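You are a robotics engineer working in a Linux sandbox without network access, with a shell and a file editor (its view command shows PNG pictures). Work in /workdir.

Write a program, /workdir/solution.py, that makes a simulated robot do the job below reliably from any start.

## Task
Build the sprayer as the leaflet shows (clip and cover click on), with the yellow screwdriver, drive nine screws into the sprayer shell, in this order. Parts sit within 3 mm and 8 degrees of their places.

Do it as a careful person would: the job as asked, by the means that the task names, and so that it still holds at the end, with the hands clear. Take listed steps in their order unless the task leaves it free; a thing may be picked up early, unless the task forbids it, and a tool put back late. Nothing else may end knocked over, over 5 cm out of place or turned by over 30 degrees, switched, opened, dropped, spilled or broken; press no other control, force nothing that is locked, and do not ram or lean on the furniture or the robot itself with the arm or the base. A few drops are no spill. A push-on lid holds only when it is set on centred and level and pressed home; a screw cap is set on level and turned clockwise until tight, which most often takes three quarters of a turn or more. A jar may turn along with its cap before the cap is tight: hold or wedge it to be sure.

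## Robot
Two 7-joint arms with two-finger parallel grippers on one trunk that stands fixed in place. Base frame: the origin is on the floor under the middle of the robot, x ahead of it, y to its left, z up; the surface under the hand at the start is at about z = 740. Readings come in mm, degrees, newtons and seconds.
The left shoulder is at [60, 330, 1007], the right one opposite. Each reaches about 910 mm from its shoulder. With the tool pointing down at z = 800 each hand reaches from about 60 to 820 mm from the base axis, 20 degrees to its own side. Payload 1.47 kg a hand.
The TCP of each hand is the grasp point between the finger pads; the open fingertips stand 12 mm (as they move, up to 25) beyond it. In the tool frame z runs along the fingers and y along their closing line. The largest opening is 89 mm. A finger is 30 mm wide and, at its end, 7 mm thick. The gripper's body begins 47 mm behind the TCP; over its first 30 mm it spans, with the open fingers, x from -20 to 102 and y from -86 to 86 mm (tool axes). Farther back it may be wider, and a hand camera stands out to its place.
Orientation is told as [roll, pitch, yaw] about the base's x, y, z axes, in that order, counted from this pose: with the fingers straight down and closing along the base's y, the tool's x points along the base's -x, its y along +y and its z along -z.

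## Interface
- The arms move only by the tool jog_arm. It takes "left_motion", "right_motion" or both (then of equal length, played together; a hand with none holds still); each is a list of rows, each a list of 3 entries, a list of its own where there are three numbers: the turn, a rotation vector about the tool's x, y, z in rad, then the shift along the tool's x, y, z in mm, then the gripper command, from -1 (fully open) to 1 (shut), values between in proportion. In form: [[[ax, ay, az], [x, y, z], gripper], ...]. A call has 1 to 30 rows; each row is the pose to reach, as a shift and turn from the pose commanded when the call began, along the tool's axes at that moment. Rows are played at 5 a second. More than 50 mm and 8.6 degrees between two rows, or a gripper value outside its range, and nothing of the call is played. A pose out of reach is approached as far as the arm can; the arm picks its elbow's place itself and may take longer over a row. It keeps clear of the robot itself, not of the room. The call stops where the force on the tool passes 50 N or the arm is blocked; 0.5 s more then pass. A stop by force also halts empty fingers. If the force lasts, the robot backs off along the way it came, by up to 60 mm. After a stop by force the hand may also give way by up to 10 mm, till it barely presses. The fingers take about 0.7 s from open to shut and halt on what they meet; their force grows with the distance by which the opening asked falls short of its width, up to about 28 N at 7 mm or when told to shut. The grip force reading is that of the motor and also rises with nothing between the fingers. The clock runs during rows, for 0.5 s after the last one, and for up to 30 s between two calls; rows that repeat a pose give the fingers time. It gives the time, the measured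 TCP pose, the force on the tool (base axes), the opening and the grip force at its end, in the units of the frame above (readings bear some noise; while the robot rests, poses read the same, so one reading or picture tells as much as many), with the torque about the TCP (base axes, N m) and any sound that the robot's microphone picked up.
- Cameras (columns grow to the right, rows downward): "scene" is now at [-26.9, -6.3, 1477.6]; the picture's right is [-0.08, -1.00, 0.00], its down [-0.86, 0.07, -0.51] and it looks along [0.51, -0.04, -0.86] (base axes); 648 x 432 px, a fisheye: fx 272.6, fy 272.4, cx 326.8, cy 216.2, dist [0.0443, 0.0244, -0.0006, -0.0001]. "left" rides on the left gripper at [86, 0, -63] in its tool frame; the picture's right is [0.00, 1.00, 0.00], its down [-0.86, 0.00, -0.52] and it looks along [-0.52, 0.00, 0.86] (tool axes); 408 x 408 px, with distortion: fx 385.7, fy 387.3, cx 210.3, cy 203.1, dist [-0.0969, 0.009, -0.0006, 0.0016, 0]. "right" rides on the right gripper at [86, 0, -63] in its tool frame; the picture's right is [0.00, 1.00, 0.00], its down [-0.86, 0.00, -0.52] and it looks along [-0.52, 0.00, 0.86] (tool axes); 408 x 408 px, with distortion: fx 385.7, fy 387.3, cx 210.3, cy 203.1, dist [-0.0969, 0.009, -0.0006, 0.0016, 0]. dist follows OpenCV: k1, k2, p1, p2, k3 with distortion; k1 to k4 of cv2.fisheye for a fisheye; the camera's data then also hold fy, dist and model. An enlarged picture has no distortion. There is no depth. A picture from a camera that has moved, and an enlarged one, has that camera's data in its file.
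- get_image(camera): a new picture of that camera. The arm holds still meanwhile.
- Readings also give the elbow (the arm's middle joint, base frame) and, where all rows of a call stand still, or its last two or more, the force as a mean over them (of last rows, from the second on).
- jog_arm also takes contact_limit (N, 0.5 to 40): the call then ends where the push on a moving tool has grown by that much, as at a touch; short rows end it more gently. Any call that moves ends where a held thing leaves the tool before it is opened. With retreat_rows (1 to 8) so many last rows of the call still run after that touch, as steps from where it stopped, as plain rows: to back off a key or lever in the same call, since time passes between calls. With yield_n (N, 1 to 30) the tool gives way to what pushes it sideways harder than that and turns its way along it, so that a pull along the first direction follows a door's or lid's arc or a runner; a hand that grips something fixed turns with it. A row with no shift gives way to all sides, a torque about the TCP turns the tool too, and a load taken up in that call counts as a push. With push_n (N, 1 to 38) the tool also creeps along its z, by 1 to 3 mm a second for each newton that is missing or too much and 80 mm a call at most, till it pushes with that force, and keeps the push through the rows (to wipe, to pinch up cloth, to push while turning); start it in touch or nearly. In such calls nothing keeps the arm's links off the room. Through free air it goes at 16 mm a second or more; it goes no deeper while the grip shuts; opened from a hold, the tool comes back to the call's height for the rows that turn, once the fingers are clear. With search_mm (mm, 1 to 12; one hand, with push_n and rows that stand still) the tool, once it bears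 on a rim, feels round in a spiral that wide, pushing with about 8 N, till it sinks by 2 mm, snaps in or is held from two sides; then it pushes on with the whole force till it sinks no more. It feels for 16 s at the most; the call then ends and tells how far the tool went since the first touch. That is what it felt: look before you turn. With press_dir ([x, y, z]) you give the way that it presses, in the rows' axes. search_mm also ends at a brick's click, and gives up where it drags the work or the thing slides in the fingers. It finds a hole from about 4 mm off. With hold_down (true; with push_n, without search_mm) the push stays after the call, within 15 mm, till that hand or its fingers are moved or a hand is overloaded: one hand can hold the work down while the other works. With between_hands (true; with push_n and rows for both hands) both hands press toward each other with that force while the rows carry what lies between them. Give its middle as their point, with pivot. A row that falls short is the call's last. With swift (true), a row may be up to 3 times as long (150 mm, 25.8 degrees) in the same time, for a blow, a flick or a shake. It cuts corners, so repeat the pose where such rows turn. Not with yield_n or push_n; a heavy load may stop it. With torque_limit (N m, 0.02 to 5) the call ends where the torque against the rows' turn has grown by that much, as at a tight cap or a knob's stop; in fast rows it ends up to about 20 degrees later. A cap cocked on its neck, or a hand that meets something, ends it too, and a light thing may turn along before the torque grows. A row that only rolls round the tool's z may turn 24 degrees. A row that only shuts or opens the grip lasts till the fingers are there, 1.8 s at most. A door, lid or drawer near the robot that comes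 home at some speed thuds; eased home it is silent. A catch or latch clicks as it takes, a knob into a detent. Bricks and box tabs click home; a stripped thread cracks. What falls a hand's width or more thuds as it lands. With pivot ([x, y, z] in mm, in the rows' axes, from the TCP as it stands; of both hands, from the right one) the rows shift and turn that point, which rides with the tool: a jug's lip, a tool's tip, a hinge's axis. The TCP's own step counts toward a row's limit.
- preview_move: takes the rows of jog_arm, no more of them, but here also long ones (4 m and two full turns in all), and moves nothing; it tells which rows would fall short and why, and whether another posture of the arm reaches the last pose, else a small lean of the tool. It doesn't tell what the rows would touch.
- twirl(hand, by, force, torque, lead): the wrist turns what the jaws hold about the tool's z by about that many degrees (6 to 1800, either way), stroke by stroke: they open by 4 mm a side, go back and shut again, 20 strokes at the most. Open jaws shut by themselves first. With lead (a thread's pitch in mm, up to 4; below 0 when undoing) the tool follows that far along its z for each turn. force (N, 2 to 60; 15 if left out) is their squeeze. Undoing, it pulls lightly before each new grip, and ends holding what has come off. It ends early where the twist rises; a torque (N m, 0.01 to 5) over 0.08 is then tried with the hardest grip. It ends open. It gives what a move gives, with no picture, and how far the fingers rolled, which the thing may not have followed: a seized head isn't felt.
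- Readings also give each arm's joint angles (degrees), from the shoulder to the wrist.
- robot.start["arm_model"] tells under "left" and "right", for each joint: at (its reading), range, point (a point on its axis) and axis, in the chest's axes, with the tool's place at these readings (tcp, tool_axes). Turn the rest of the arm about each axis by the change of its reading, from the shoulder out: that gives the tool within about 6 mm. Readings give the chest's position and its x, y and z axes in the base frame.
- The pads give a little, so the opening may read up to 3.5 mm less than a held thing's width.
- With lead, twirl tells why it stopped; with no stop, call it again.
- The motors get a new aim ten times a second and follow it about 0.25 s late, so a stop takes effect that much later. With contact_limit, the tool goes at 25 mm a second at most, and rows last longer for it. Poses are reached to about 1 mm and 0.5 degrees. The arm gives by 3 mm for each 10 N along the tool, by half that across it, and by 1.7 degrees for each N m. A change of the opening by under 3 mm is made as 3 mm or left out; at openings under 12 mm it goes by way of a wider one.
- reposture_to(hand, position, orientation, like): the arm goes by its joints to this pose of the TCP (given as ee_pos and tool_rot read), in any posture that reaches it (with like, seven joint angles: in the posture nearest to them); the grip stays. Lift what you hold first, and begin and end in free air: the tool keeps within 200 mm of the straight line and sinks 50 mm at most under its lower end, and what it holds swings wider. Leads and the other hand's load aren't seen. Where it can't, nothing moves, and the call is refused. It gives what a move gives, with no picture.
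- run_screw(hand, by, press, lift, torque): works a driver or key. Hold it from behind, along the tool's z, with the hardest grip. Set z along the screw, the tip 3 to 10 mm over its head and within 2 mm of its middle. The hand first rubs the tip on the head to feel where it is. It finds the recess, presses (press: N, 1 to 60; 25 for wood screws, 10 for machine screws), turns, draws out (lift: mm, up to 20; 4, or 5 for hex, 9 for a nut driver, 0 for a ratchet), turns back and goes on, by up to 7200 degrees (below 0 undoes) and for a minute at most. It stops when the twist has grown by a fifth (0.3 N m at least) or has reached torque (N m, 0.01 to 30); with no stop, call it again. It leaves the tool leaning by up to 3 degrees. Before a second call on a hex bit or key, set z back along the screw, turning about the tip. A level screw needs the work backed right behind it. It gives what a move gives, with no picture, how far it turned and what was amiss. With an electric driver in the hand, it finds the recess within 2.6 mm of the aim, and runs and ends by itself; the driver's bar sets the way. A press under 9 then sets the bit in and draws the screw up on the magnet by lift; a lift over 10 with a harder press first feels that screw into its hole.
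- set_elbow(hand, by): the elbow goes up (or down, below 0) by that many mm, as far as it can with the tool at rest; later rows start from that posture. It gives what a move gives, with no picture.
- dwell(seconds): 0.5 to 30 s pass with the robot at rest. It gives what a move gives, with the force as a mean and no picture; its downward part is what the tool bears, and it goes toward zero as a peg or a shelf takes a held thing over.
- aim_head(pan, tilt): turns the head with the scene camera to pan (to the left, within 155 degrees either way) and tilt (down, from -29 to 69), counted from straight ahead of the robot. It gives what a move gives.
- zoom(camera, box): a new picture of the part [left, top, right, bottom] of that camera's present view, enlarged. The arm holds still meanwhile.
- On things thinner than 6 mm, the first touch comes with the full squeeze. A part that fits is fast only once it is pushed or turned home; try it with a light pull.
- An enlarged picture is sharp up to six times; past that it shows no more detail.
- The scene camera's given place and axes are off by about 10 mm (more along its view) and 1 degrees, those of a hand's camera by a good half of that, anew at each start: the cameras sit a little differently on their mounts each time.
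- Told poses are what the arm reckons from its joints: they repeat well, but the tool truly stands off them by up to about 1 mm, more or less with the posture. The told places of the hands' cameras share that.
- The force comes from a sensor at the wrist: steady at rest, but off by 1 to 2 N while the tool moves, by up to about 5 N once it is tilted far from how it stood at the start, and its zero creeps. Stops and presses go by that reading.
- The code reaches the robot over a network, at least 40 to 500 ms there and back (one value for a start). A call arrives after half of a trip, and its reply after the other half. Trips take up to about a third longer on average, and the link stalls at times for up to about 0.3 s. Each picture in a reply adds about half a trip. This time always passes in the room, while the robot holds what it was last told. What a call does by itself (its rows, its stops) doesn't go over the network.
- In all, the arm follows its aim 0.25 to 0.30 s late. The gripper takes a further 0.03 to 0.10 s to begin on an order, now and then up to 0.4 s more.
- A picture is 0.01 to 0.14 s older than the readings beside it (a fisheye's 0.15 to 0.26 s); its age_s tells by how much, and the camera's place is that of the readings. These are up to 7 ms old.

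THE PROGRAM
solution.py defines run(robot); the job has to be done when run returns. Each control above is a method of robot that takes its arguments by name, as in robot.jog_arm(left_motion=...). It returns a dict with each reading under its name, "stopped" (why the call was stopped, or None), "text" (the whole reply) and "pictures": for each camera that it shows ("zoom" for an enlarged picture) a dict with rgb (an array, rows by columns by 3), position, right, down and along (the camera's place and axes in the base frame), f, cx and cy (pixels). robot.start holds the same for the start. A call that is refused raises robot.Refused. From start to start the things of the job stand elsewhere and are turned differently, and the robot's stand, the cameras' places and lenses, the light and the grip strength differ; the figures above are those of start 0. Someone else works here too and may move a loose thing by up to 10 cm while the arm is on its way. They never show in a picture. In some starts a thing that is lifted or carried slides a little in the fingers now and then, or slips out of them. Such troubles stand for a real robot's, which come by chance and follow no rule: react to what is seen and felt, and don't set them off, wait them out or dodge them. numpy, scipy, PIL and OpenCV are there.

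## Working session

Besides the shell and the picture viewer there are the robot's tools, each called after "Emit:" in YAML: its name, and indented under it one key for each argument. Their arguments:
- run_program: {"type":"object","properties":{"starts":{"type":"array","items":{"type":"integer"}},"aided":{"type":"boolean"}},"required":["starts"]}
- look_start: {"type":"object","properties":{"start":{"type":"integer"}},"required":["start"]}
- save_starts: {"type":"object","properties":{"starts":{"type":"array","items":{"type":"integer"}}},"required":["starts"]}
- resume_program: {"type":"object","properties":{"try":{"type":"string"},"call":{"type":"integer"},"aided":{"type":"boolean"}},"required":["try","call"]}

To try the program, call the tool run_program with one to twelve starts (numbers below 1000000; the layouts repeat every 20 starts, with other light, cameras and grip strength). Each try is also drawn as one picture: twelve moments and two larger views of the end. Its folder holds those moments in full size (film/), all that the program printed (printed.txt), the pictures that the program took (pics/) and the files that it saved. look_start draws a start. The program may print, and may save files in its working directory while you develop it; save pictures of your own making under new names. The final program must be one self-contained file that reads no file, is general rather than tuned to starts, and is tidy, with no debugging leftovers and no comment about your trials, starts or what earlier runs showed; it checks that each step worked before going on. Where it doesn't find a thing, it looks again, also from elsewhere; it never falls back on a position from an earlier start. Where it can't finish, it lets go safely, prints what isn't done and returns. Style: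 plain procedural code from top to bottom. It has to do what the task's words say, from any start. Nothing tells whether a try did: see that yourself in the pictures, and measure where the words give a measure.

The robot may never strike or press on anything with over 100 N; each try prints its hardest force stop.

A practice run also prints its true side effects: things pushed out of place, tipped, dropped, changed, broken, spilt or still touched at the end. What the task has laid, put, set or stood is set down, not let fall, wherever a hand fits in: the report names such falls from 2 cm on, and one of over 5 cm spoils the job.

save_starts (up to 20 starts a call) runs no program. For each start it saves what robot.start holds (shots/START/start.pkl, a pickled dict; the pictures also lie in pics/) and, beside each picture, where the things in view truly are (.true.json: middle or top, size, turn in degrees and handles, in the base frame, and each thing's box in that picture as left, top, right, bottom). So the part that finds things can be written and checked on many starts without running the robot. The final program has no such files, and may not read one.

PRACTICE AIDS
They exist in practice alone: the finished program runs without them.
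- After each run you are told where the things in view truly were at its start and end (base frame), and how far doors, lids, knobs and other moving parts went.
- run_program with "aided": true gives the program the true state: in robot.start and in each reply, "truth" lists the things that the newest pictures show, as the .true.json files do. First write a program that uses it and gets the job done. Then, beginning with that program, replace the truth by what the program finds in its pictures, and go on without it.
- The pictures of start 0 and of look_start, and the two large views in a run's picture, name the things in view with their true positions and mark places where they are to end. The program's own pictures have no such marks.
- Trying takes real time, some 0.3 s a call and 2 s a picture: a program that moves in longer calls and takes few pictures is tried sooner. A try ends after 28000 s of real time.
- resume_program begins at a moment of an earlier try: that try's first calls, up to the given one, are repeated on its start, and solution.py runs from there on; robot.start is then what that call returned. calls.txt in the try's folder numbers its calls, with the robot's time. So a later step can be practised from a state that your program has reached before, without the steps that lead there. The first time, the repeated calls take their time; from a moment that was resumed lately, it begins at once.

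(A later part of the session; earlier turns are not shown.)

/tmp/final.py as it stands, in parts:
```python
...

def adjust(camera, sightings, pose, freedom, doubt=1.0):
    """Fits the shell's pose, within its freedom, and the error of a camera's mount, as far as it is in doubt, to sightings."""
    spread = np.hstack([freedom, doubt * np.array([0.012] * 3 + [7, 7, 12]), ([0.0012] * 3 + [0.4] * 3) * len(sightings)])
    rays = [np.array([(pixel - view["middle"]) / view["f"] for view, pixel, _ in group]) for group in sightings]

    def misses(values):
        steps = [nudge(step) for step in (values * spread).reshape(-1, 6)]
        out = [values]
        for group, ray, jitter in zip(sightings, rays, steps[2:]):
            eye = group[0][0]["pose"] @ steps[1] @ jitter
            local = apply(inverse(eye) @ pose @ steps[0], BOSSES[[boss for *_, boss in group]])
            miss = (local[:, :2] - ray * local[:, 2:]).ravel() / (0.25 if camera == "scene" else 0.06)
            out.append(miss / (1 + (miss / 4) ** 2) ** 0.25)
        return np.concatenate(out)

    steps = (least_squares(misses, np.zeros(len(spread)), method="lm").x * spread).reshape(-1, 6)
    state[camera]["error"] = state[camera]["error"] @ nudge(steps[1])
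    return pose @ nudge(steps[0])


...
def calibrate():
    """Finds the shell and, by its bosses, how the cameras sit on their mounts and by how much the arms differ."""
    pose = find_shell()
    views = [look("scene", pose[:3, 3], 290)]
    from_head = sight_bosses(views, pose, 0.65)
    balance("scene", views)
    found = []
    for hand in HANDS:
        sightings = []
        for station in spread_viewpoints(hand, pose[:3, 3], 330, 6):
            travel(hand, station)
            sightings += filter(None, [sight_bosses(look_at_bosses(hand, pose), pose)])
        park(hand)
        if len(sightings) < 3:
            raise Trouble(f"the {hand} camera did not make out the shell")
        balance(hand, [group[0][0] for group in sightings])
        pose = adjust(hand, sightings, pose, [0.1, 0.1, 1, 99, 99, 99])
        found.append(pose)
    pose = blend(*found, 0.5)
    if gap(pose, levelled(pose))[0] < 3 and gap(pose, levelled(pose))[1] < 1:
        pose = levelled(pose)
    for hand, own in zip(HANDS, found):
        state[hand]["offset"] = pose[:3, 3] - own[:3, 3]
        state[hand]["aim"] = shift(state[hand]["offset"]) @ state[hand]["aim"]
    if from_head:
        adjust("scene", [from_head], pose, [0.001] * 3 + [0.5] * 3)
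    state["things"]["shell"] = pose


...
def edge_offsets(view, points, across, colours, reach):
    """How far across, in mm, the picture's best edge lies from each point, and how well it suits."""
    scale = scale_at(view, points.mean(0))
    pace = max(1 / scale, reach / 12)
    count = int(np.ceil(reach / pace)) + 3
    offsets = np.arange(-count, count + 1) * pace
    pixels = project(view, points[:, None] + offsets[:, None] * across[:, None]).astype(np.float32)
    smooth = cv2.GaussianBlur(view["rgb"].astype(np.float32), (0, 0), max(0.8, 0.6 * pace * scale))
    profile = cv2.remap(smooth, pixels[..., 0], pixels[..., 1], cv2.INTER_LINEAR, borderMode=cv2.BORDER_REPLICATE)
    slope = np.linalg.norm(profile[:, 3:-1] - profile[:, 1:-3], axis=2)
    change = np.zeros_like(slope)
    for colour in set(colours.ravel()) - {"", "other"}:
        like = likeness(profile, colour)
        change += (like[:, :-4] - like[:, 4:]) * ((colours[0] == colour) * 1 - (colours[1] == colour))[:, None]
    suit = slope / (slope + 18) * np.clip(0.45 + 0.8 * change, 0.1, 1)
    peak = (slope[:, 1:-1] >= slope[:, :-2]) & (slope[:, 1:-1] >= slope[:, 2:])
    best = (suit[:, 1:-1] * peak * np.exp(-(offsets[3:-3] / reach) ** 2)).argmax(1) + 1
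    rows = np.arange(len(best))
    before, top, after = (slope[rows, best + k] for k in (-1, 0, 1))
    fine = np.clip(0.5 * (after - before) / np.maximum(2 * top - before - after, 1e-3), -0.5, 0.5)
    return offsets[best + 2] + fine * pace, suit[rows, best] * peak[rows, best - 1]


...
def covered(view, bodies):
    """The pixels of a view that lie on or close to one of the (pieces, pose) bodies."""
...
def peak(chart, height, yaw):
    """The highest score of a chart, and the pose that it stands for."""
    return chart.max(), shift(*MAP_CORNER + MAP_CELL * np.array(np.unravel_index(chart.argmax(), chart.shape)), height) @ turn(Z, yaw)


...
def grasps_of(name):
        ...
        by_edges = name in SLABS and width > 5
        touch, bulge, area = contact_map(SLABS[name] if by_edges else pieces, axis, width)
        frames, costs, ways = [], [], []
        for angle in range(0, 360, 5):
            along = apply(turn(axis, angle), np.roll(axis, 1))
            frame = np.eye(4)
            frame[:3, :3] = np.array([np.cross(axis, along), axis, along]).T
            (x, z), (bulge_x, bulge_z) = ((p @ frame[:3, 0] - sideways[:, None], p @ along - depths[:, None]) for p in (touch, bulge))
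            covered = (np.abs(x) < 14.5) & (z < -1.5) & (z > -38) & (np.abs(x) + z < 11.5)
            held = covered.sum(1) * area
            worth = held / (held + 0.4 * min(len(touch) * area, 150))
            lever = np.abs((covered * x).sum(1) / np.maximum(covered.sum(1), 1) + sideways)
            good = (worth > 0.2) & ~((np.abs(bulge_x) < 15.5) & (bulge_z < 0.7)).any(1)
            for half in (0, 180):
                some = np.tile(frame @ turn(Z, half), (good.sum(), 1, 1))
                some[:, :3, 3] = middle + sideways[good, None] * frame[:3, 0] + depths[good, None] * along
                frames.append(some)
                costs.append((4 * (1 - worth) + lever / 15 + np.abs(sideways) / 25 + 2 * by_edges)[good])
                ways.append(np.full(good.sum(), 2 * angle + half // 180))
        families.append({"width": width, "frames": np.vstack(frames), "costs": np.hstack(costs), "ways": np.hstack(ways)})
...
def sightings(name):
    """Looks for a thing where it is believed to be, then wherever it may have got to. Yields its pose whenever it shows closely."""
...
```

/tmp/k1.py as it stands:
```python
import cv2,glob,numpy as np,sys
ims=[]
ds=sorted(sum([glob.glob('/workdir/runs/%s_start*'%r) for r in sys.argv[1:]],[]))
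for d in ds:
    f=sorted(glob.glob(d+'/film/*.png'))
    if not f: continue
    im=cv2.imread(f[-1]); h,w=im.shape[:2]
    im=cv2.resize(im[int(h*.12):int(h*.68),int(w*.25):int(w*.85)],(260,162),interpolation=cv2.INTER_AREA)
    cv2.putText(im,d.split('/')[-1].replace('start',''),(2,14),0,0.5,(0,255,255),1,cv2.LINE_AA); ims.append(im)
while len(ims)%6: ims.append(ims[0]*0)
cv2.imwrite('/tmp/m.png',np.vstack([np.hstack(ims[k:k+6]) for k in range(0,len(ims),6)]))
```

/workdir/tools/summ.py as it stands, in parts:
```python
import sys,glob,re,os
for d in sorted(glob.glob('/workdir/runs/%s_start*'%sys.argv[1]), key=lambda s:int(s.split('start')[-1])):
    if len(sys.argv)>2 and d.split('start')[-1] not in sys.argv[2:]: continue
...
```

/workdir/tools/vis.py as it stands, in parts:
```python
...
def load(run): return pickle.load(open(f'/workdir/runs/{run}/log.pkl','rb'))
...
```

View /tmp/m.png

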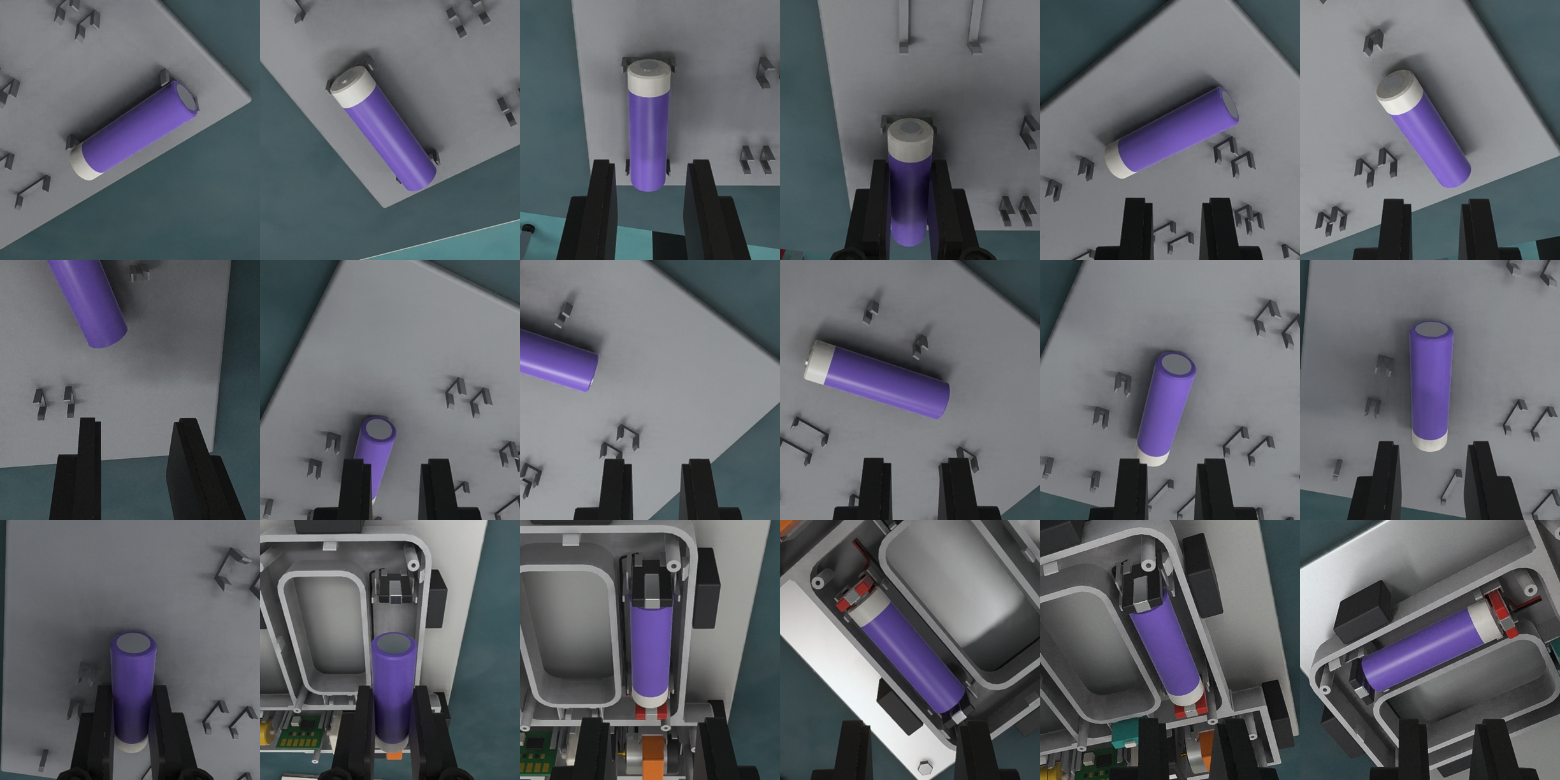

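```bash
cd /workdir; cat > /tmp/e.py <<'E'
exec(open('/workdir/tools/ed.py').read())
import re
p='/workdir/src/30_calibrate.py'
s=open(p).read()
s=s.replace('def adjust(camera, sightings, pose','def adjust(camera, groups, pose').replace('''the error of a camera's mount, as far as it is in doubt, to sightings."""''','''the error of a camera's mount, as far as it is in doubt, to groups of bosses."""''')
s=s.replace('len(sightings)','len(groups)').replace('in sightings]','in groups]').replace('zip(sightings,','zip(groups,').replace('sightings = []','groups = []').replace('sightings += filter','groups += filter').replace('adjust(hand, sightings,','adjust(hand, groups,')
open(p,'w').write(s)
p='/workdir/src/40_fit.py'
s=open(p).read()
s=s.replace('    peak = (slope','    crest = (slope').replace('suit[:, 1:-1] * peak *','suit[:, 1:-1] * crest *').replace('* peak[rows, best - 1]','* crest[rows, best - 1]')
open(p,'w').write(s)
p='/workdir/src/60_plan.py'
s=open(p).read()
s=s.replace('            covered = (np.abs(x)','            padded = (np.abs(x)').replace('held = covered.sum(1)','held = padded.sum(1)').replace('(covered * x).sum(1) / np.maximum(covered.sum(1), 1)','(padded * x).sum(1) / np.maximum(padded.sum(1), 1)')
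open(p,'w').write(s)
E
python /tmp/e.py; grep -n "sightings" src/30_calibrate.py; grep -n "doubt" src/*.py; python tools/final.py /tmp/final.py; grep -n -i "say(\|keep(\|truth\|checkpoint\|pickle\|open(\|start [0-9]\|trial\|COUNT\|CHAOS" /tmp/final.py; sed -n '/^GRIPS/,/^# Turns after/p' /tmp/final.py
```

```text
src/30_calibrate.py:42:def adjust(camera, groups, pose, freedom, doubt=1.0):
src/30_calibrate.py:43:    """Fits the shell's pose, within its freedom, and the error of a camera's mount, as far as it is in doubt, to groups of bosses."""
src/30_calibrate.py:44:    spread = np.hstack([freedom, doubt * np.array([0.012] * 3 + [7, 7, 12]), ([0.0012] * 3 + [0.4] * 3) * len(groups)])
src/50_bench.py:241:    doubtful = []
src/50_bench.py:249:                doubtful.append((merit, pose))
src/50_bench.py:250:    yield from [pose for _, pose in ranked(doubtful)[:3]]
unused globals: []
long lines: [] lines: 2346
211:    count = int(np.ceil(max(np.linalg.norm(way) / step, degrees / angle, 1)))
213:    for part in np.arange(1, count + 1) / count:
446:                count = int(round(length / 1.5))
447:                rim += [[a + (b - a) * (j + 0.5) / count, (b - a) / length, first, second] for j in range(count)]
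605:# A circuit board that has fallen flat is pinched by its edges, with the fingertips on the bench; there it counts as this thick.
717:def spread_viewpoints(hand, point, distance, count):
724:    while len(chosen) < min(count, len(poses)):
805:# The brightness at which a grey begins to count, and from which it counts in full.
867:    count = int(np.ceil(reach / pace)) + 3
868:    offsets = np.arange(-count, count + 1) * pace
1064:def distinct(name, pairs, count):
1068:        if len(chosen) < count and all(gap(unrolled(name, pose), kept)[1] > 25 for _, kept in chosen):
1091:def accounted_for(view, colour):
1110:    """The places on the bench where the colours of a thing gather unaccounted for, strongest first, each with a view of it."""
1119:            like = likeness(view["rgb"], colour) * (1 if colour in GREYS else 1 - accounted_for(view, colour))
1195:    Paper counts as the sloping leaflet, and the back of the bench, where signs stand, is out of bounds.
1217:    state["bare"] = patches == np.bincount(beside).argmax()
1222:    count, corner = int(2 * reach / cell), centre[:2] - reach
1223:    grid = np.full((count, count), TABLE, np.float32)
1229:    return np.maximum(grid, cv2.warpAffine(state["tall"], into, (count, count), borderValue=TABLE)), corner, cell
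1262:    """Points about the room that the fingers sweep between two openings, counted from the middle of their tips."""
1537:def free_spots(name, count):
1545:    while len(spots) < count and np.isfinite(merit.max()):
1583:    for count, stops in enumerate(stops_for(name)):
1584:        if count >= len(LIES[name]) and best is not None and best["cost"] < 14:
1980:    count = 3 if name in MARKS else span(name) // 14
1982:    slides += [turn(Y, k * 360 / span(name)) for k in np.arange(-count, count + 1)]
GRIPS = {"motor": [(X, 30.5), (Y, 24)], "head": [(Y, 26), (X, 28), (Z, 26)], "clip": [(X, 12), (Y, 31.6)],
         "filter": [(X, 30), (Y, 19.8)], "green": [(Y, 1.6), (X, 34), (Z, 30)], "jet": [(Y, 14)],
         "lamp": [(X, 1.6), (Y, 32), (Z, 26)], "black": [(Y, 4.5), (X, 16), (Z, 28)], "red": [(Y, 4.5), (X, 16), (Z, 28)],
         "cell": [(X, 18)], "switch": [(Y, 6.4), (X, 20)], "driver": [(Y, 34)], "cover": [(X, 15)], "shell": [(X, 15)]}

# A circuit board that has fallen flat is pinched by its edges, with the fingertips on the bench; there it counts as this thick.
SLABS = {"green": [block("green", (-17, 17), (-3, 3), (-15, 15))], "lamp": [block("blue", (-3, 3), (-16, 16), (-13, 13))]}

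# The big things are taken by a piece near their centre of weight: the grip's front bar, and the driver's waist.
HANDLES = {"cover": ([block("light", (-7.5, 7.5), (-16, 16), (-10, 10))], (-9.5, -20, -3.5)),
           "shell": ([block("light", (-7.5, 7.5), (-16, 16), (-9, 10))], (-9.5, -20, -4)), "driver": ([], (-20, 0, 0))}
FIXTURES = ("shell", "nest", "holder", "driver", "cover")
ROLL_AXES = {"motor": X, "filter": X, "jet": X, "cell": Y, "driver": X}
REVERSIBLE = ("clip", "switch", "filter", "black", "red")

# Turns after which a part shows the same outline, so that only its button or its arrow tells them apart.
```

```bash
cd /workdir; cat > /tmp/e.py <<'E'
p='/workdir/src/30_calibrate.py'
s=open(p).read()
s=s.replace('def adjust(camera, groups, pose, freedom, doubt=1.0):','def adjust(camera, groups, pose, freedom):').replace("the error of a camera's mount, as far as it is in doubt, to groups of bosses.","the error of a camera's mount to groups of bosses seen from one place each.").replace('doubt * np.array([0.012] * 3 + [7, 7, 12])','[0.012] * 3 + [7, 7, 12]')
open(p,'w').write(s)
E
python /tmp/e.py; python tools/final.py; python -c "import ast;ast.parse(open('solution.py').read())"; sed -n '/^def call/,/^def reading/p;/^def run/,$p' solution.py; ls runs/041_start88/pics | tail -20; tail -5 runs/041_start88/calls.txt | cut -c1-200
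```

```text
unused globals: []
long lines: [] lines: 2346
def call(control, **arguments):
    reply = getattr(state["robot"], control)(**arguments)
    if "t" in reply:
        state["reply"] = reply
        state["heard"] += str(reply.get("heard", ""))
    return reply


def reading(hand, name):
def run(robot):
    """Builds the sprayer, drives its screws and leaves the hands clear."""
    steps = ["shell", *SEATS, "screws"]
    try:
        begin(robot)
        persist(calibrate)
        persist(take_stock)
        for name in steps:
            take_step(name)
            state["done"].append(name)
    except Trouble as trouble:
        print(f"Stopped: {trouble}. Not done: {', '.join(name for name in steps if name not in state['done'])}.")
    try:
        persist(recover)
    except Trouble as trouble:
        print(f"The hands could not be got clear: {trouble}.")
862_zoom.json
862_zoom.png
864_zoom.json
864_zoom.png
866_zoom.json
866_zoom.png
869_zoom.json
869_zoom.png
871_zoom.json
871_zoom.png
873_zoom.json
873_zoom.png
875_zoom.json
875_zoom.png
877_zoom.json
877_zoom.png
879_zoom.json
879_zoom.png
881_zoom.json
881_zoom.png
821 1204.3 s jog_arm
822 1204.4 s zoom
823 1207.9 s jog_arm
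824 1208.0 s zoom
825 1235.6 s jog_arm
```

Emit:
run_program:
  starts: [100,101,102,103,104,105,106,107,108]

```text
start 100: the program ran to its end; ended at 1173 s after 755 calls; force stops 0; side effects: none; picture: runs/042_start100/film.png
truly, at the start (base frame, mm): pump motor middle [628.0, 226.0, 760.0], turned -107.0 degrees; pump head middle [517.0, 357.0, 753.0], turned 29.0 degrees; green circuit board middle [612.0, 91.0, 763.0], turned -96.0 degrees; line filter middle [562.0, 233.0, 758.0], turned -107.0 degrees; brass jet middle [554.0, 162.0, 755.0], turned 85.0 degrees; blue lamp board middle [547.0, 94.0, 761.0], turned -96.0 degrees; red contact middle [509.0, 192.0, 762.0], turned -96.0 degrees; black contact middle [459.0, 197.0, 762.0], turned -96.0 degrees; sprayer cell middle [489.0, 250.0, 757.0], turned -96.0 degrees; teal micro switch middle [400.0, -25.0, 750.0], turned 58.0 degrees; orange motor clip middle [373.0, 224.0, 746.0], turned 131.0 degrees; sprayer cover middle [447.0, -426.0, 753.0], turned -128.0 degrees; yellow screwdriver middle [699.0, -345.0, 757.0], turned -75.0 degrees; sprayer shell middle [553.0, -100.0, 771.0], turned -90.0 degrees; grey parts board middle [544.0, 166.0, 749.0], turned -96.0 degrees
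truly, at the end (base frame, mm): pump motor middle [613.0, -23.0, 778.0], turned -71.0 degrees; pump head middle [613.0, -59.0, 778.0], turned -90.0 degrees; green circuit board middle [611.0, -97.0, 777.0], turned -90.0 degrees; line filter middle [614.0, -138.0, 778.0], turned -72.0 degrees; brass jet middle [613.0, -183.0, 778.0], turned 14.0 degrees; blue lamp board middle [613.0, -190.0, 781.0], turned -90.0 degrees; red contact middle [559.0, -24.0, 777.0], turned -90.0 degrees; black contact middle [487.0, -25.0, 777.0], turned -90.0 degrees; sprayer cell middle [523.0, -24.0, 780.0], turned -90.0 degrees; orange motor clip middle [613.0, -23.0, 784.0], turned -89.0 degrees; sprayer cover middle [553.0, -99.0, 791.0], turned -90.0 degrees; yellow screwdriver middle [700.0, -343.0, 757.0], turned -74.0 degrees; sprayer shell middle [553.0, -100.0, 771.0], turned -90.0 degrees

start 101: the program ran to its end; ended at 1308 s after 900 calls; force stops 0; side effects: none; picture: runs/042_start101/film.png
truly, at the start (base frame, mm): pump motor middle [548.0, 293.0, 760.0], turned -93.0 degrees; pump head middle [345.0, 173.0, 757.0], turned -43.0 degrees; green circuit board middle [546.0, 157.0, 763.0], turned -90.0 degrees; line filter middle [481.0, 293.0, 758.0], turned -93.0 degrees; brass jet middle [481.0, 222.0, 755.0], turned 90.0 degrees; blue lamp board middle [481.0, 153.0, 761.0], turned -90.0 degrees; red contact middle [433.0, 247.0, 762.0], turned -90.0 degrees; black contact middle [383.0, 247.0, 762.0], turned -90.0 degrees; sprayer cell middle [407.0, 303.0, 757.0], turned -90.0 degrees; teal micro switch middle [553.0, 366.0, 750.0], turned 71.0 degrees; orange motor clip middle [600.0, 334.0, 749.0], turned -18.0 degrees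; sprayer cover middle [561.0, -424.0, 753.0], turned 78.0 degrees; yellow screwdriver middle [633.0, -293.0, 757.0], turned 89.0 degrees; sprayer shell middle [419.0, -39.0, 771.0], turned 148.0 degrees; grey parts board middle [471.0, 225.0, 749.0], turned -90.0 degrees; leaflet middle [756.0, 82.0, 873.0], turned -84.0 degrees
truly, at the end (base frame, mm): pump motor middle [563.0, 27.0, 778.0], turned -56.0 degrees; green circuit board middle [561.0, -47.0, 777.0], turned -90.0 degrees; line filter middle [564.0, -88.0, 778.0], turned -56.0 degrees; brass jet middle [564.0, -133.0, 778.0], turned 28.0 degrees; red contact middle [509.0, 25.0, 777.0], turned -90.0 degrees; black contact middle [438.0, 25.0, 777.0], turned -90.0 degrees; sprayer cell middle [474.0, 25.0, 780.0], turned -90.0 degrees; teal micro switch middle [525.0, -13.0, 780.0], turned -90.0 degrees; orange motor clip middle [563.0, 27.0, 784.0], turned -90.0 degrees; sprayer cover middle [503.0, -50.0, 791.0], turned -90.0 degrees; yellow screwdriver middle [633.0, -295.0, 757.0], turned 89.0 degrees; sprayer shell middle [503.0, -50.0, 771.0], turned -90.0 degrees; grey parts board middle [470.0, 225.0, 749.0], turned -90.0 degrees

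start 102: the program ran to its end; ended at 1212 s after 772 calls; force stops 0; side effects: none; picture: runs/042_start102/film.png
truly, at the start (base frame, mm): pump motor middle [619.0, 350.0, 760.0], turned -111.0 degrees; pump head middle [478.0, 285.0, 759.0], turned -44.0 degrees; green circuit board middle [579.0, 220.0, 763.0], turned -106.0 degrees; line filter middle [555.0, 369.0, 758.0], turned -111.0 degrees; brass jet middle [535.0, 301.0, 755.0], turned 74.0 degrees; blue lamp board middle [516.0, 234.0, 761.0], turned -106.0 degrees; red contact middle [496.0, 338.0, 762.0], turned -106.0 degrees; black contact middle [448.0, 352.0, 762.0], turned -106.0 degrees; sprayer cell middle [487.0, 399.0, 757.0], turned -106.0 degrees; orange motor clip middle [686.0, 46.0, 746.0], turned -121.0 degrees; sprayer cover middle [462.0, -274.0, 753.0], turned -131.0 degrees; yellow screwdriver middle [727.0, -186.0, 757.0], turned 41.0 degrees; sprayer shell middle [503.0, 0.0, 771.0], turned -90.0 degrees; grey parts board middle [526.0, 307.0, 749.0], turned -106.0 degrees
truly, at the end (base frame, mm): pump motor middle [563.0, 77.0, 778.0], turned -69.0 degrees; pump head middle [563.0, 41.0, 778.0], turned -90.0 degrees; green circuit board middle [561.0, 3.0, 777.0], turned -90.0 degrees; line filter middle [564.0, -38.0, 778.0], turned -68.0 degrees; brass jet middle [564.0, -83.0, 778.0], turned 4.0 degrees; blue lamp board middle [563.0, -90.0, 781.0], turned -90.0 degrees; red contact middle [509.0, 76.0, 777.0], turned -90.0 degrees; black contact middle [437.0, 75.0, 777.0], turned -89.0 degrees; sprayer cell middle [473.0, 76.0, 780.0], turned -90.0 degrees; orange motor clip middle [563.0, 77.0, 784.0], turned -89.0 degrees; sprayer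 cover middle [503.0, 1.0, 791.0], turned -90.0 degrees; yellow screwdriver middle [728.0, -186.0, 757.0], turned 41.0 degrees; sprayer shell middle [503.0, 0.0, 771.0], turned -90.0 degrees; grey parts board middle [525.0, 307.0, 749.0], turned -106.0 degrees

start 103: the program ran to its end; ended at 1366 s after 839 calls; force stops 0; side effects: none; picture: runs/042_start103/film.png
truly, at the start (base frame, mm): pump motor middle [640.0, 192.0, 760.0], turned -104.0 degrees; pump head middle [695.0, 105.0, 756.0], turned -31.0 degrees; green circuit board middle [641.0, 56.0, 763.0], turned -89.0 degrees; line filter middle [573.0, 191.0, 758.0], turned -104.0 degrees; brass jet middle [574.0, 120.0, 755.0], turned 92.0 degrees; blue lamp board middle [576.0, 51.0, 761.0], turned -89.0 degrees; red contact middle [526.0, 144.0, 762.0], turned -89.0 degrees; black contact middle [476.0, 143.0, 762.0], turned -89.0 degrees; sprayer cell middle [499.0, 199.0, 757.0], turned -89.0 degrees; teal micro switch middle [394.0, -132.0, 750.0], turned -39.0 degrees; orange motor clip middle [388.0, -248.0, 746.0], turned 128.0 degrees; sprayer cover middle [546.0, -547.0, 753.0], turned -126.0 degrees; yellow screwdriver middle [472.0, -351.0, 763.0], turned -49.0 degrees; sprayer shell middle [553.0, -200.0, 771.0], turned -90.0 degrees; grey parts board middle [564.0, 122.0, 749.0], turned -89.0 degrees
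truly, at the end (base frame, mm): pump motor middle [613.0, -123.0, 778.0], turned -74.0 degrees; pump head middle [613.0, -159.0, 778.0], turned -90.0 degrees; green circuit board middle [611.0, -197.0, 777.0], turned -90.0 degrees; line filter middle [613.0, -238.0, 778.0], turned -74.0 degrees; brass jet middle [614.0, -283.0, 778.0], turned -1.0 degrees; blue lamp board middle [613.0, -290.0, 781.0], turned -90.0 degrees; red contact middle [559.0, -124.0, 777.0], turned -90.0 degrees; black contact middle [487.0, -125.0, 777.0], turned -90.0 degrees; sprayer cell middle [524.0, -125.0, 780.0], turned -90.0 degrees; sprayer cover middle [553.0, -199.0, 791.0], turned -90.0 degrees; yellow screwdriver middle [472.0, -351.0, 763.0], turned -49.0 degrees; sprayer shell middle [553.0, -200.0, 771.0], turned -90.0 degrees

start 104: the program ran to its end; ended at 1340 s after 801 calls; force stops 0; side effects: none; picture: runs/042_start104/film.png
truly, at the start (base frame, mm): pump motor middle [595.0, 175.0, 760.0], turned -102.0 degrees; pump head middle [402.0, 109.0, 759.0], turned 88.0 degrees; green circuit board middle [559.0, 43.0, 763.0], turned -105.0 degrees; line filter middle [530.0, 191.0, 758.0], turned -102.0 degrees; brass jet middle [512.0, 123.0, 755.0], turned 75.0 degrees; blue lamp board middle [495.0, 56.0, 761.0], turned -105.0 degrees; red contact middle [472.0, 159.0, 762.0], turned -105.0 degrees; black contact middle [424.0, 172.0, 762.0], turned -105.0 degrees; sprayer cell middle [461.0, 220.0, 757.0], turned -105.0 degrees; orange motor clip middle [360.0, -56.0, 746.0], turned -6.0 degrees; sprayer cover middle [461.0, -555.0, 753.0], turned -119.0 degrees; yellow screwdriver middle [369.0, -208.0, 763.0], turned -99.0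 degrees; sprayer shell middle [503.0, -200.0, 771.0], turned -90.0 degrees; grey parts board middle [503.0, 128.0, 749.0], turned -105.0 degrees; leaflet middle [814.0, -64.0, 873.0], turned -77.0 degrees
truly, at the end (base frame, mm): pump motor middle [563.0, -123.0, 778.0], turned -76.0 degrees; pump head middle [562.0, -158.0, 778.0], turned -90.0 degrees; green circuit board middle [561.0, -197.0, 777.0], turned -90.0 degrees; line filter middle [563.0, -238.0, 778.0], turned -72.0 degrees; brass jet middle [563.0, -283.0, 778.0], turned 21.0 degrees; blue lamp board middle [563.0, -290.0, 781.0], turned -90.0 degrees; red contact middle [510.0, -124.0, 777.0], turned -90.0 degrees; black contact middle [437.0, -124.0, 777.0], turned -90.0 degrees; sprayer cell middle [474.0, -124.0, 780.0], turned -90.0 degrees; sprayer cover middle [503.0, -199.0, 791.0], turned -90.0 degrees; yellow screwdriver middle [371.0, -207.0, 763.0], turned -99.0 degrees; sprayer shell middle [503.0, -199.0, 771.0], turned -90.0 degrees

start 105: the program ran to its end; ended at 1103 s after 747 calls; force stops 0; side effects: none; picture: runs/042_start105/film.png
truly, at the start (base frame, mm): pump motor middle [561.0, 246.0, 760.0], turned -102.0 degrees; pump head middle [345.0, -143.0, 753.0], turned -61.0 degrees; green circuit board middle [556.0, 110.0, 763.0], turned -91.0 degrees; line filter middle [494.0, 247.0, 758.0], turned -102.0 degrees; brass jet middle [492.0, 176.0, 755.0], turned 90.0 degrees; blue lamp board middle [491.0, 107.0, 761.0], turned -91.0 degrees; red contact middle [445.0, 202.0, 762.0], turned -91.0 degrees; black contact middle [395.0, 203.0, 762.0], turned -91.0 degrees; sprayer cell middle [420.0, 258.0, 757.0], turned -91.0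 degrees; teal micro switch middle [520.0, 346.0, 750.0], turned 57.0 degrees; orange motor clip middle [724.0, 124.0, 746.0], turned 31.0 degrees; sprayer cover middle [467.0, -398.0, 753.0], turned 61.0 degrees; yellow screwdriver middle [715.0, -334.0, 757.0], turned -26.0 degrees; sprayer shell middle [503.0, -100.0, 771.0], turned -90.0 degrees; grey parts board middle [482.0, 179.0, 749.0], turned -91.0 degrees
truly, at the end (base frame, mm): pump motor middle [563.0, -24.0, 778.0], turned -78.0 degrees; green circuit board middle [561.0, -98.0, 777.0], turned -90.0 degrees; line filter middle [563.0, -139.0, 778.0], turned -78.0 degrees; brass jet middle [563.0, -184.0, 778.0], turned -9.0 degrees; blue lamp board middle [563.0, -190.0, 781.0], turned -90.0 degrees; red contact middle [510.0, -25.0, 777.0], turned -90.0 degrees; black contact middle [438.0, -25.0, 777.0], turned -90.0 degrees; sprayer cell middle [474.0, -24.0, 780.0], turned -90.0 degrees; teal micro switch middle [524.0, -63.0, 780.0], turned -90.0 degrees; orange motor clip middle [563.0, -23.0, 784.0], turned -89.0 degrees; sprayer cover middle [503.0, -100.0, 791.0], turned -90.0 degrees; yellow screwdriver middle [714.0, -335.0, 757.0], turned -25.0 degrees; sprayer shell middle [503.0, -100.0, 771.0], turned -90.0 degrees

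start 106: the program ran to its end; ended at 1165 s after 776 calls; force stops 0; side effects: none; picture: runs/042_start106/film.png
truly, at the start (base frame, mm): pump motor middle [589.0, 219.0, 760.0], turned -89.0 degrees; pump head middle [559.0, 36.0, 759.0], turned -75.0 degrees; green circuit board middle [621.0, 87.0, 763.0], turned -75.0 degrees; line filter middle [524.0, 202.0, 758.0], turned -89.0 degrees; brass jet middle [542.0, 134.0, 755.0], turned 105.0 degrees; blue lamp board middle [559.0, 67.0, 761.0], turned -75.0 degrees; red contact middle [489.0, 146.0, 762.0], turned -75.0 degrees; black contact middle [441.0, 133.0, 762.0], turned -75.0 degrees; sprayer cell middle [450.0, 193.0, 757.0], turned -75.0 degrees; teal micro switch middle [709.0, 0.0, 750.0], turned -128.0 degrees; orange motor clip middle [699.0, -85.0, 746.0], turned -26.0 degrees; sprayer cover middle [485.0, -540.0, 753.0], turned -81.0 degrees; yellow screwdriver middle [725.0, -263.0, 757.0], turned 49.0 degrees; sprayer shell middle [553.0, -150.0, 771.0], turned -90.0 degrees; grey parts board middle [531.0, 134.0, 749.0], turned -75.0 degrees
truly, at the end (base frame, mm): pump motor middle [613.0, -73.0, 778.0], turned -66.0 degrees; pump head middle [613.0, -108.0, 778.0], turned -90.0 degrees; green circuit board middle [611.0, -148.0, 777.0], turned -90.0 degrees; line filter middle [614.0, -188.0, 778.0], turned -67.0 degrees; brass jet middle [614.0, -233.0, 778.0], turned 17.0 degrees; blue lamp board middle [614.0, -240.0, 781.0], turned -90.0 degrees; red contact middle [558.0, -75.0, 777.0], turned -89.0 degrees; black contact middle [487.0, -75.0, 777.0], turned -90.0 degrees; sprayer cell middle [523.0, -75.0, 780.0], turned -90.0 degrees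; teal micro switch middle [575.0, -113.0, 780.0], turned -90.0 degrees; sprayer cover middle [553.0, -149.0, 791.0], turned -90.0 degrees; yellow screwdriver middle [725.0, -263.0, 757.0], turned 49.0 degrees; sprayer shell middle [553.0, -150.0, 771.0], turned -90.0 degrees

start 107: the program ran to its end; ended at 1184 s after 755 calls; force stops 0; side effects: none; picture: runs/042_start107/film.png
truly, at the start (base frame, mm): pump motor middle [625.0, 248.0, 760.0], turned -112.0 degrees; pump head middle [702.0, -37.0, 753.0], turned 45.0 degrees; green circuit board middle [595.0, 115.0, 763.0], turned -102.0 degrees; line filter middle [559.0, 262.0, 758.0], turned -112.0 degrees; brass jet middle [545.0, 192.0, 755.0], turned 79.0 degrees; blue lamp board middle [531.0, 125.0, 761.0], turned -102.0 degrees; red contact middle [503.0, 226.0, 762.0], turned -102.0 degrees; black contact middle [454.0, 236.0, 762.0], turned -102.0 degrees; sprayer cell middle [489.0, 286.0, 757.0], turned -102.0 degrees; teal micro switch middle [590.0, 243.0, 756.0], turned 79.0 degrees; orange motor clip middle [699.0, 65.0, 746.0], turned 28.0 degrees; sprayer cover middle [528.0, -515.0, 753.0], turned -41.0 degrees; yellow screwdriver middle [712.0, -225.0, 757.0], turned 170.0 degrees; sprayer shell middle [553.0, -100.0, 771.0], turned -90.0 degrees; grey parts board middle [535.0, 197.0, 749.0], turned -102.0 degrees
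truly, at the end (base frame, mm): pump motor middle [613.0, -23.0, 778.0], turned -76.0 degrees; line filter middle [612.0, -139.0, 778.0], turned -78.0 degrees; brass jet middle [612.0, -184.0, 778.0], turned -60.0 degrees; red contact middle [558.0, -25.0, 777.0], turned -90.0 degrees; black contact middle [487.0, -25.0, 777.0], turned -89.0 degrees; sprayer cell middle [523.0, -24.0, 780.0], turned -90.0 degrees; teal micro switch middle [574.0, -63.0, 780.0], turned -90.0 degrees; sprayer cover middle [553.0, -99.0, 791.0], turned -90.0 degrees; yellow screwdriver middle [712.0, -226.0, 757.0], turned 169.0 degrees; sprayer shell middle [553.0, -100.0, 771.0], turned -90.0 degrees

start 108: the program ran to its end; ended at 1639 s after 985 calls; force stops 0; side effects: none; picture: runs/042_start108/film.png
truly, at the start (base frame, mm): pump motor middle [660.0, 238.0, 760.0], turned -89.0 degrees; pump head middle [487.0, -29.0, 753.0], turned 141.0 degrees; green circuit board middle [687.0, 105.0, 763.0], turned -78.0 degrees; line filter middle [595.0, 224.0, 758.0], turned -89.0 degrees; brass jet middle [610.0, 155.0, 755.0], turned 103.0 degrees; blue lamp board middle [625.0, 87.0, 761.0], turned -78.0 degrees; red contact middle [558.0, 169.0, 762.0], turned -78.0 degrees; black contact middle [509.0, 158.0, 762.0], turned -78.0 degrees; sprayer cell middle [520.0, 218.0, 757.0], turned -78.0 degrees; teal micro switch middle [523.0, -125.0, 750.0], turned 107.0 degrees; orange motor clip middle [743.0, 68.0, 749.0], turned -37.0 degrees; sprayer cover middle [607.0, -462.0, 753.0], turned 21.0 degrees; yellow screwdriver middle [495.0, -233.0, 757.0], turned 31.0 degrees; sprayer shell middle [653.0, -150.0, 771.0], turned -90.0 degrees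; grey parts board middle [599.0, 155.0, 749.0], turned -78.0 degrees
truly, at the end (base frame, mm): pump motor middle [713.0, -73.0, 778.0], turned -69.0 degrees; pump head middle [713.0, -109.0, 778.0], turned -90.0 degrees; green circuit board middle [711.0, -147.0, 777.0], turned -90.0 degrees; line filter middle [714.0, -189.0, 778.0], turned -69.0 degrees; brass jet middle [714.0, -233.0, 778.0], turned 29.0 degrees; blue lamp board middle [713.0, -240.0, 781.0], turned -90.0 degrees; red contact middle [659.0, -74.0, 777.0], turned -90.0 degrees; black contact middle [588.0, -74.0, 777.0], turned -90.0 degrees; sprayer cell middle [624.0, -74.0, 780.0], turned -90.0 degrees; orange motor clip middle [713.0, -73.0, 784.0], turned -90.0 degrees; sprayer cover middle [653.0, -149.0, 791.0], turned -90.0 degrees; yellow screwdriver middle [493.0, -232.0, 757.0], turned 30.0 degrees; sprayer shell middle [653.0, -149.0, 771.0], turned -90.0 degrees
```

```bash
cd /workdir; cp solution.py /workdir/tools/final_042.py; for d in runs/042_*; do echo $d $(wc -c < $d/printed.txt) $(ls $d/pics | wc -l); done; cat runs/042_start100/pics/$(ls runs/042_start100/pics | grep json | tail -5 | head -1); ls runs/042_start100/pics | tail -30 | grep png; python /tmp/k1.py 042
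```

```text
runs/042_start100 0 672
runs/042_start101 0 806
runs/042_start102 0 668
runs/042_start103 0 724
runs/042_start104 0 682
runs/042_start105 0 660
runs/042_start106 0 694
runs/042_start107 0 664
runs/042_start108 0 810
{"position": [635.8, -86.7, 982.5], "right": [-0.64, -0.7684, -0.0022], "down": [-0.7685, 0.64, 0.0036], "along": [-0.0013, 0.0041, -1.0], "f": 2708.7, "cx": 185.0, "cy": 93.1, "age_s": 0.033}770_zoom.png
775_zoom.png
776_zoom.png
779_zoom.png
788_zoom.png
790_zoom.png
792_zoom.png
794_zoom.png
796_zoom.png
798_zoom.png
800_zoom.png
802_zoom.png
804_zoom.png
806_zoom.png
808_zoom.png
```

View /tmp/m.png

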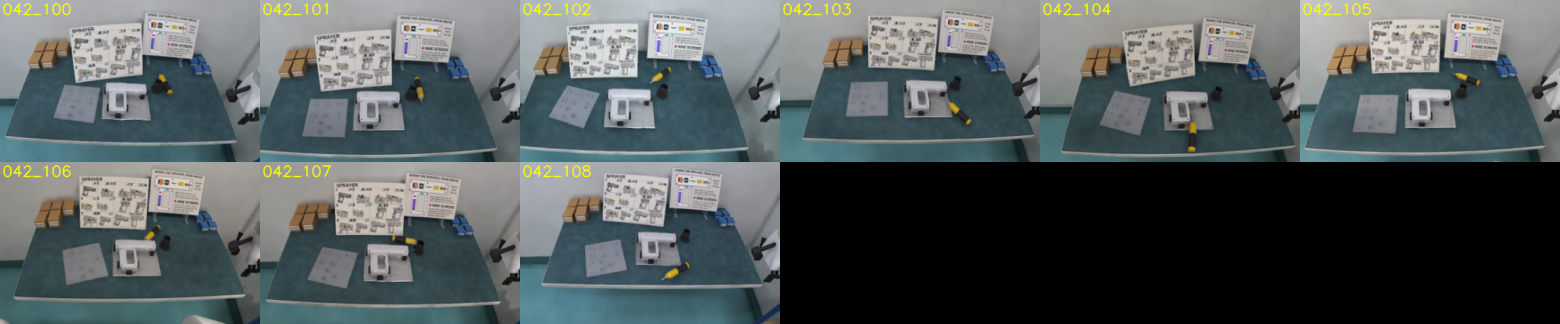

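```bash
cd /workdir; cat > tools/wells.py <<'E'
"""Last nine well pictures of each try -> /tmp/m.png ; last open-shell overview -> /tmp/n.png"""
import cv2,glob,json,numpy as np,sys
ds=sorted(sum([glob.glob('/workdir/runs/%s_start*'%r) for r in sys.argv[1:]],[]))
rows=[]; inner=[]
for d in ds:
    js=sorted(glob.glob(d+'/pics/*_zoom.json'),key=lambda p:int(p.split('/')[-1].split('_')[0]))
    meta=[json.load(open(j)) for j in js]
    idx=[i for i,m in enumerate(meta) if m['f']>2000 and m['along'][2]<-0.93]
    ims=[]
    for i in idx[-9:]:
        im=cv2.imread(js[i].replace('.json','.png')); h=im.shape[0]
        ims.append(cv2.resize(im[h//4:3*h//4,h//4:3*h//4],(110,110),interpolation=cv2.INTER_AREA))
    while len(ims)<9: ims.append(np.zeros((110,110,3),np.uint8))
    lab=np.zeros((110,110,3),np.uint8); cv2.putText(lab,d.split('start')[-1],(5,50),0,0.8,(0,255,255),2); cv2.putText(lab,str(len(idx)),(5,90),0,0.6,(255,255,255),1)
    rows.append(np.hstack([lab]+ims))
    best=None
    for j,m in zip(js,meta):
        if m['position'][2]>1300 or m['f']>700: continue
        im=cv2.imread(j.replace('.json','.png')); hsv=cv2.cvtColor(im,cv2.COLOR_BGR2HSV)
        H,S,V=cv2.split(hsv)
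        cnt=[((H>a)&(H<b)&(S>110)&(V>50)).sum() for a,b in((123,140),(8,16),(19,28),(58,80))]
        if min(cnt)>60: best=im
    best=cv2.resize(best if best is not None else np.zeros((10,10,3),np.uint8),(400,400)); cv2.putText(best,d.split('start')[-1],(5,25),0,0.8,(0,255,255),2); inner.append(best)
cv2.imwrite('/tmp/m.png',np.vstack(rows))
while len(inner)%4: inner.append(inner[0]*0)
cv2.imwrite('/tmp/n.png',np.vstack([np.hstack(inner[k:k+4]) for k in range(0,len(inner),4)]))
E
python tools/wells.py 042
```

```text
(no output)
```

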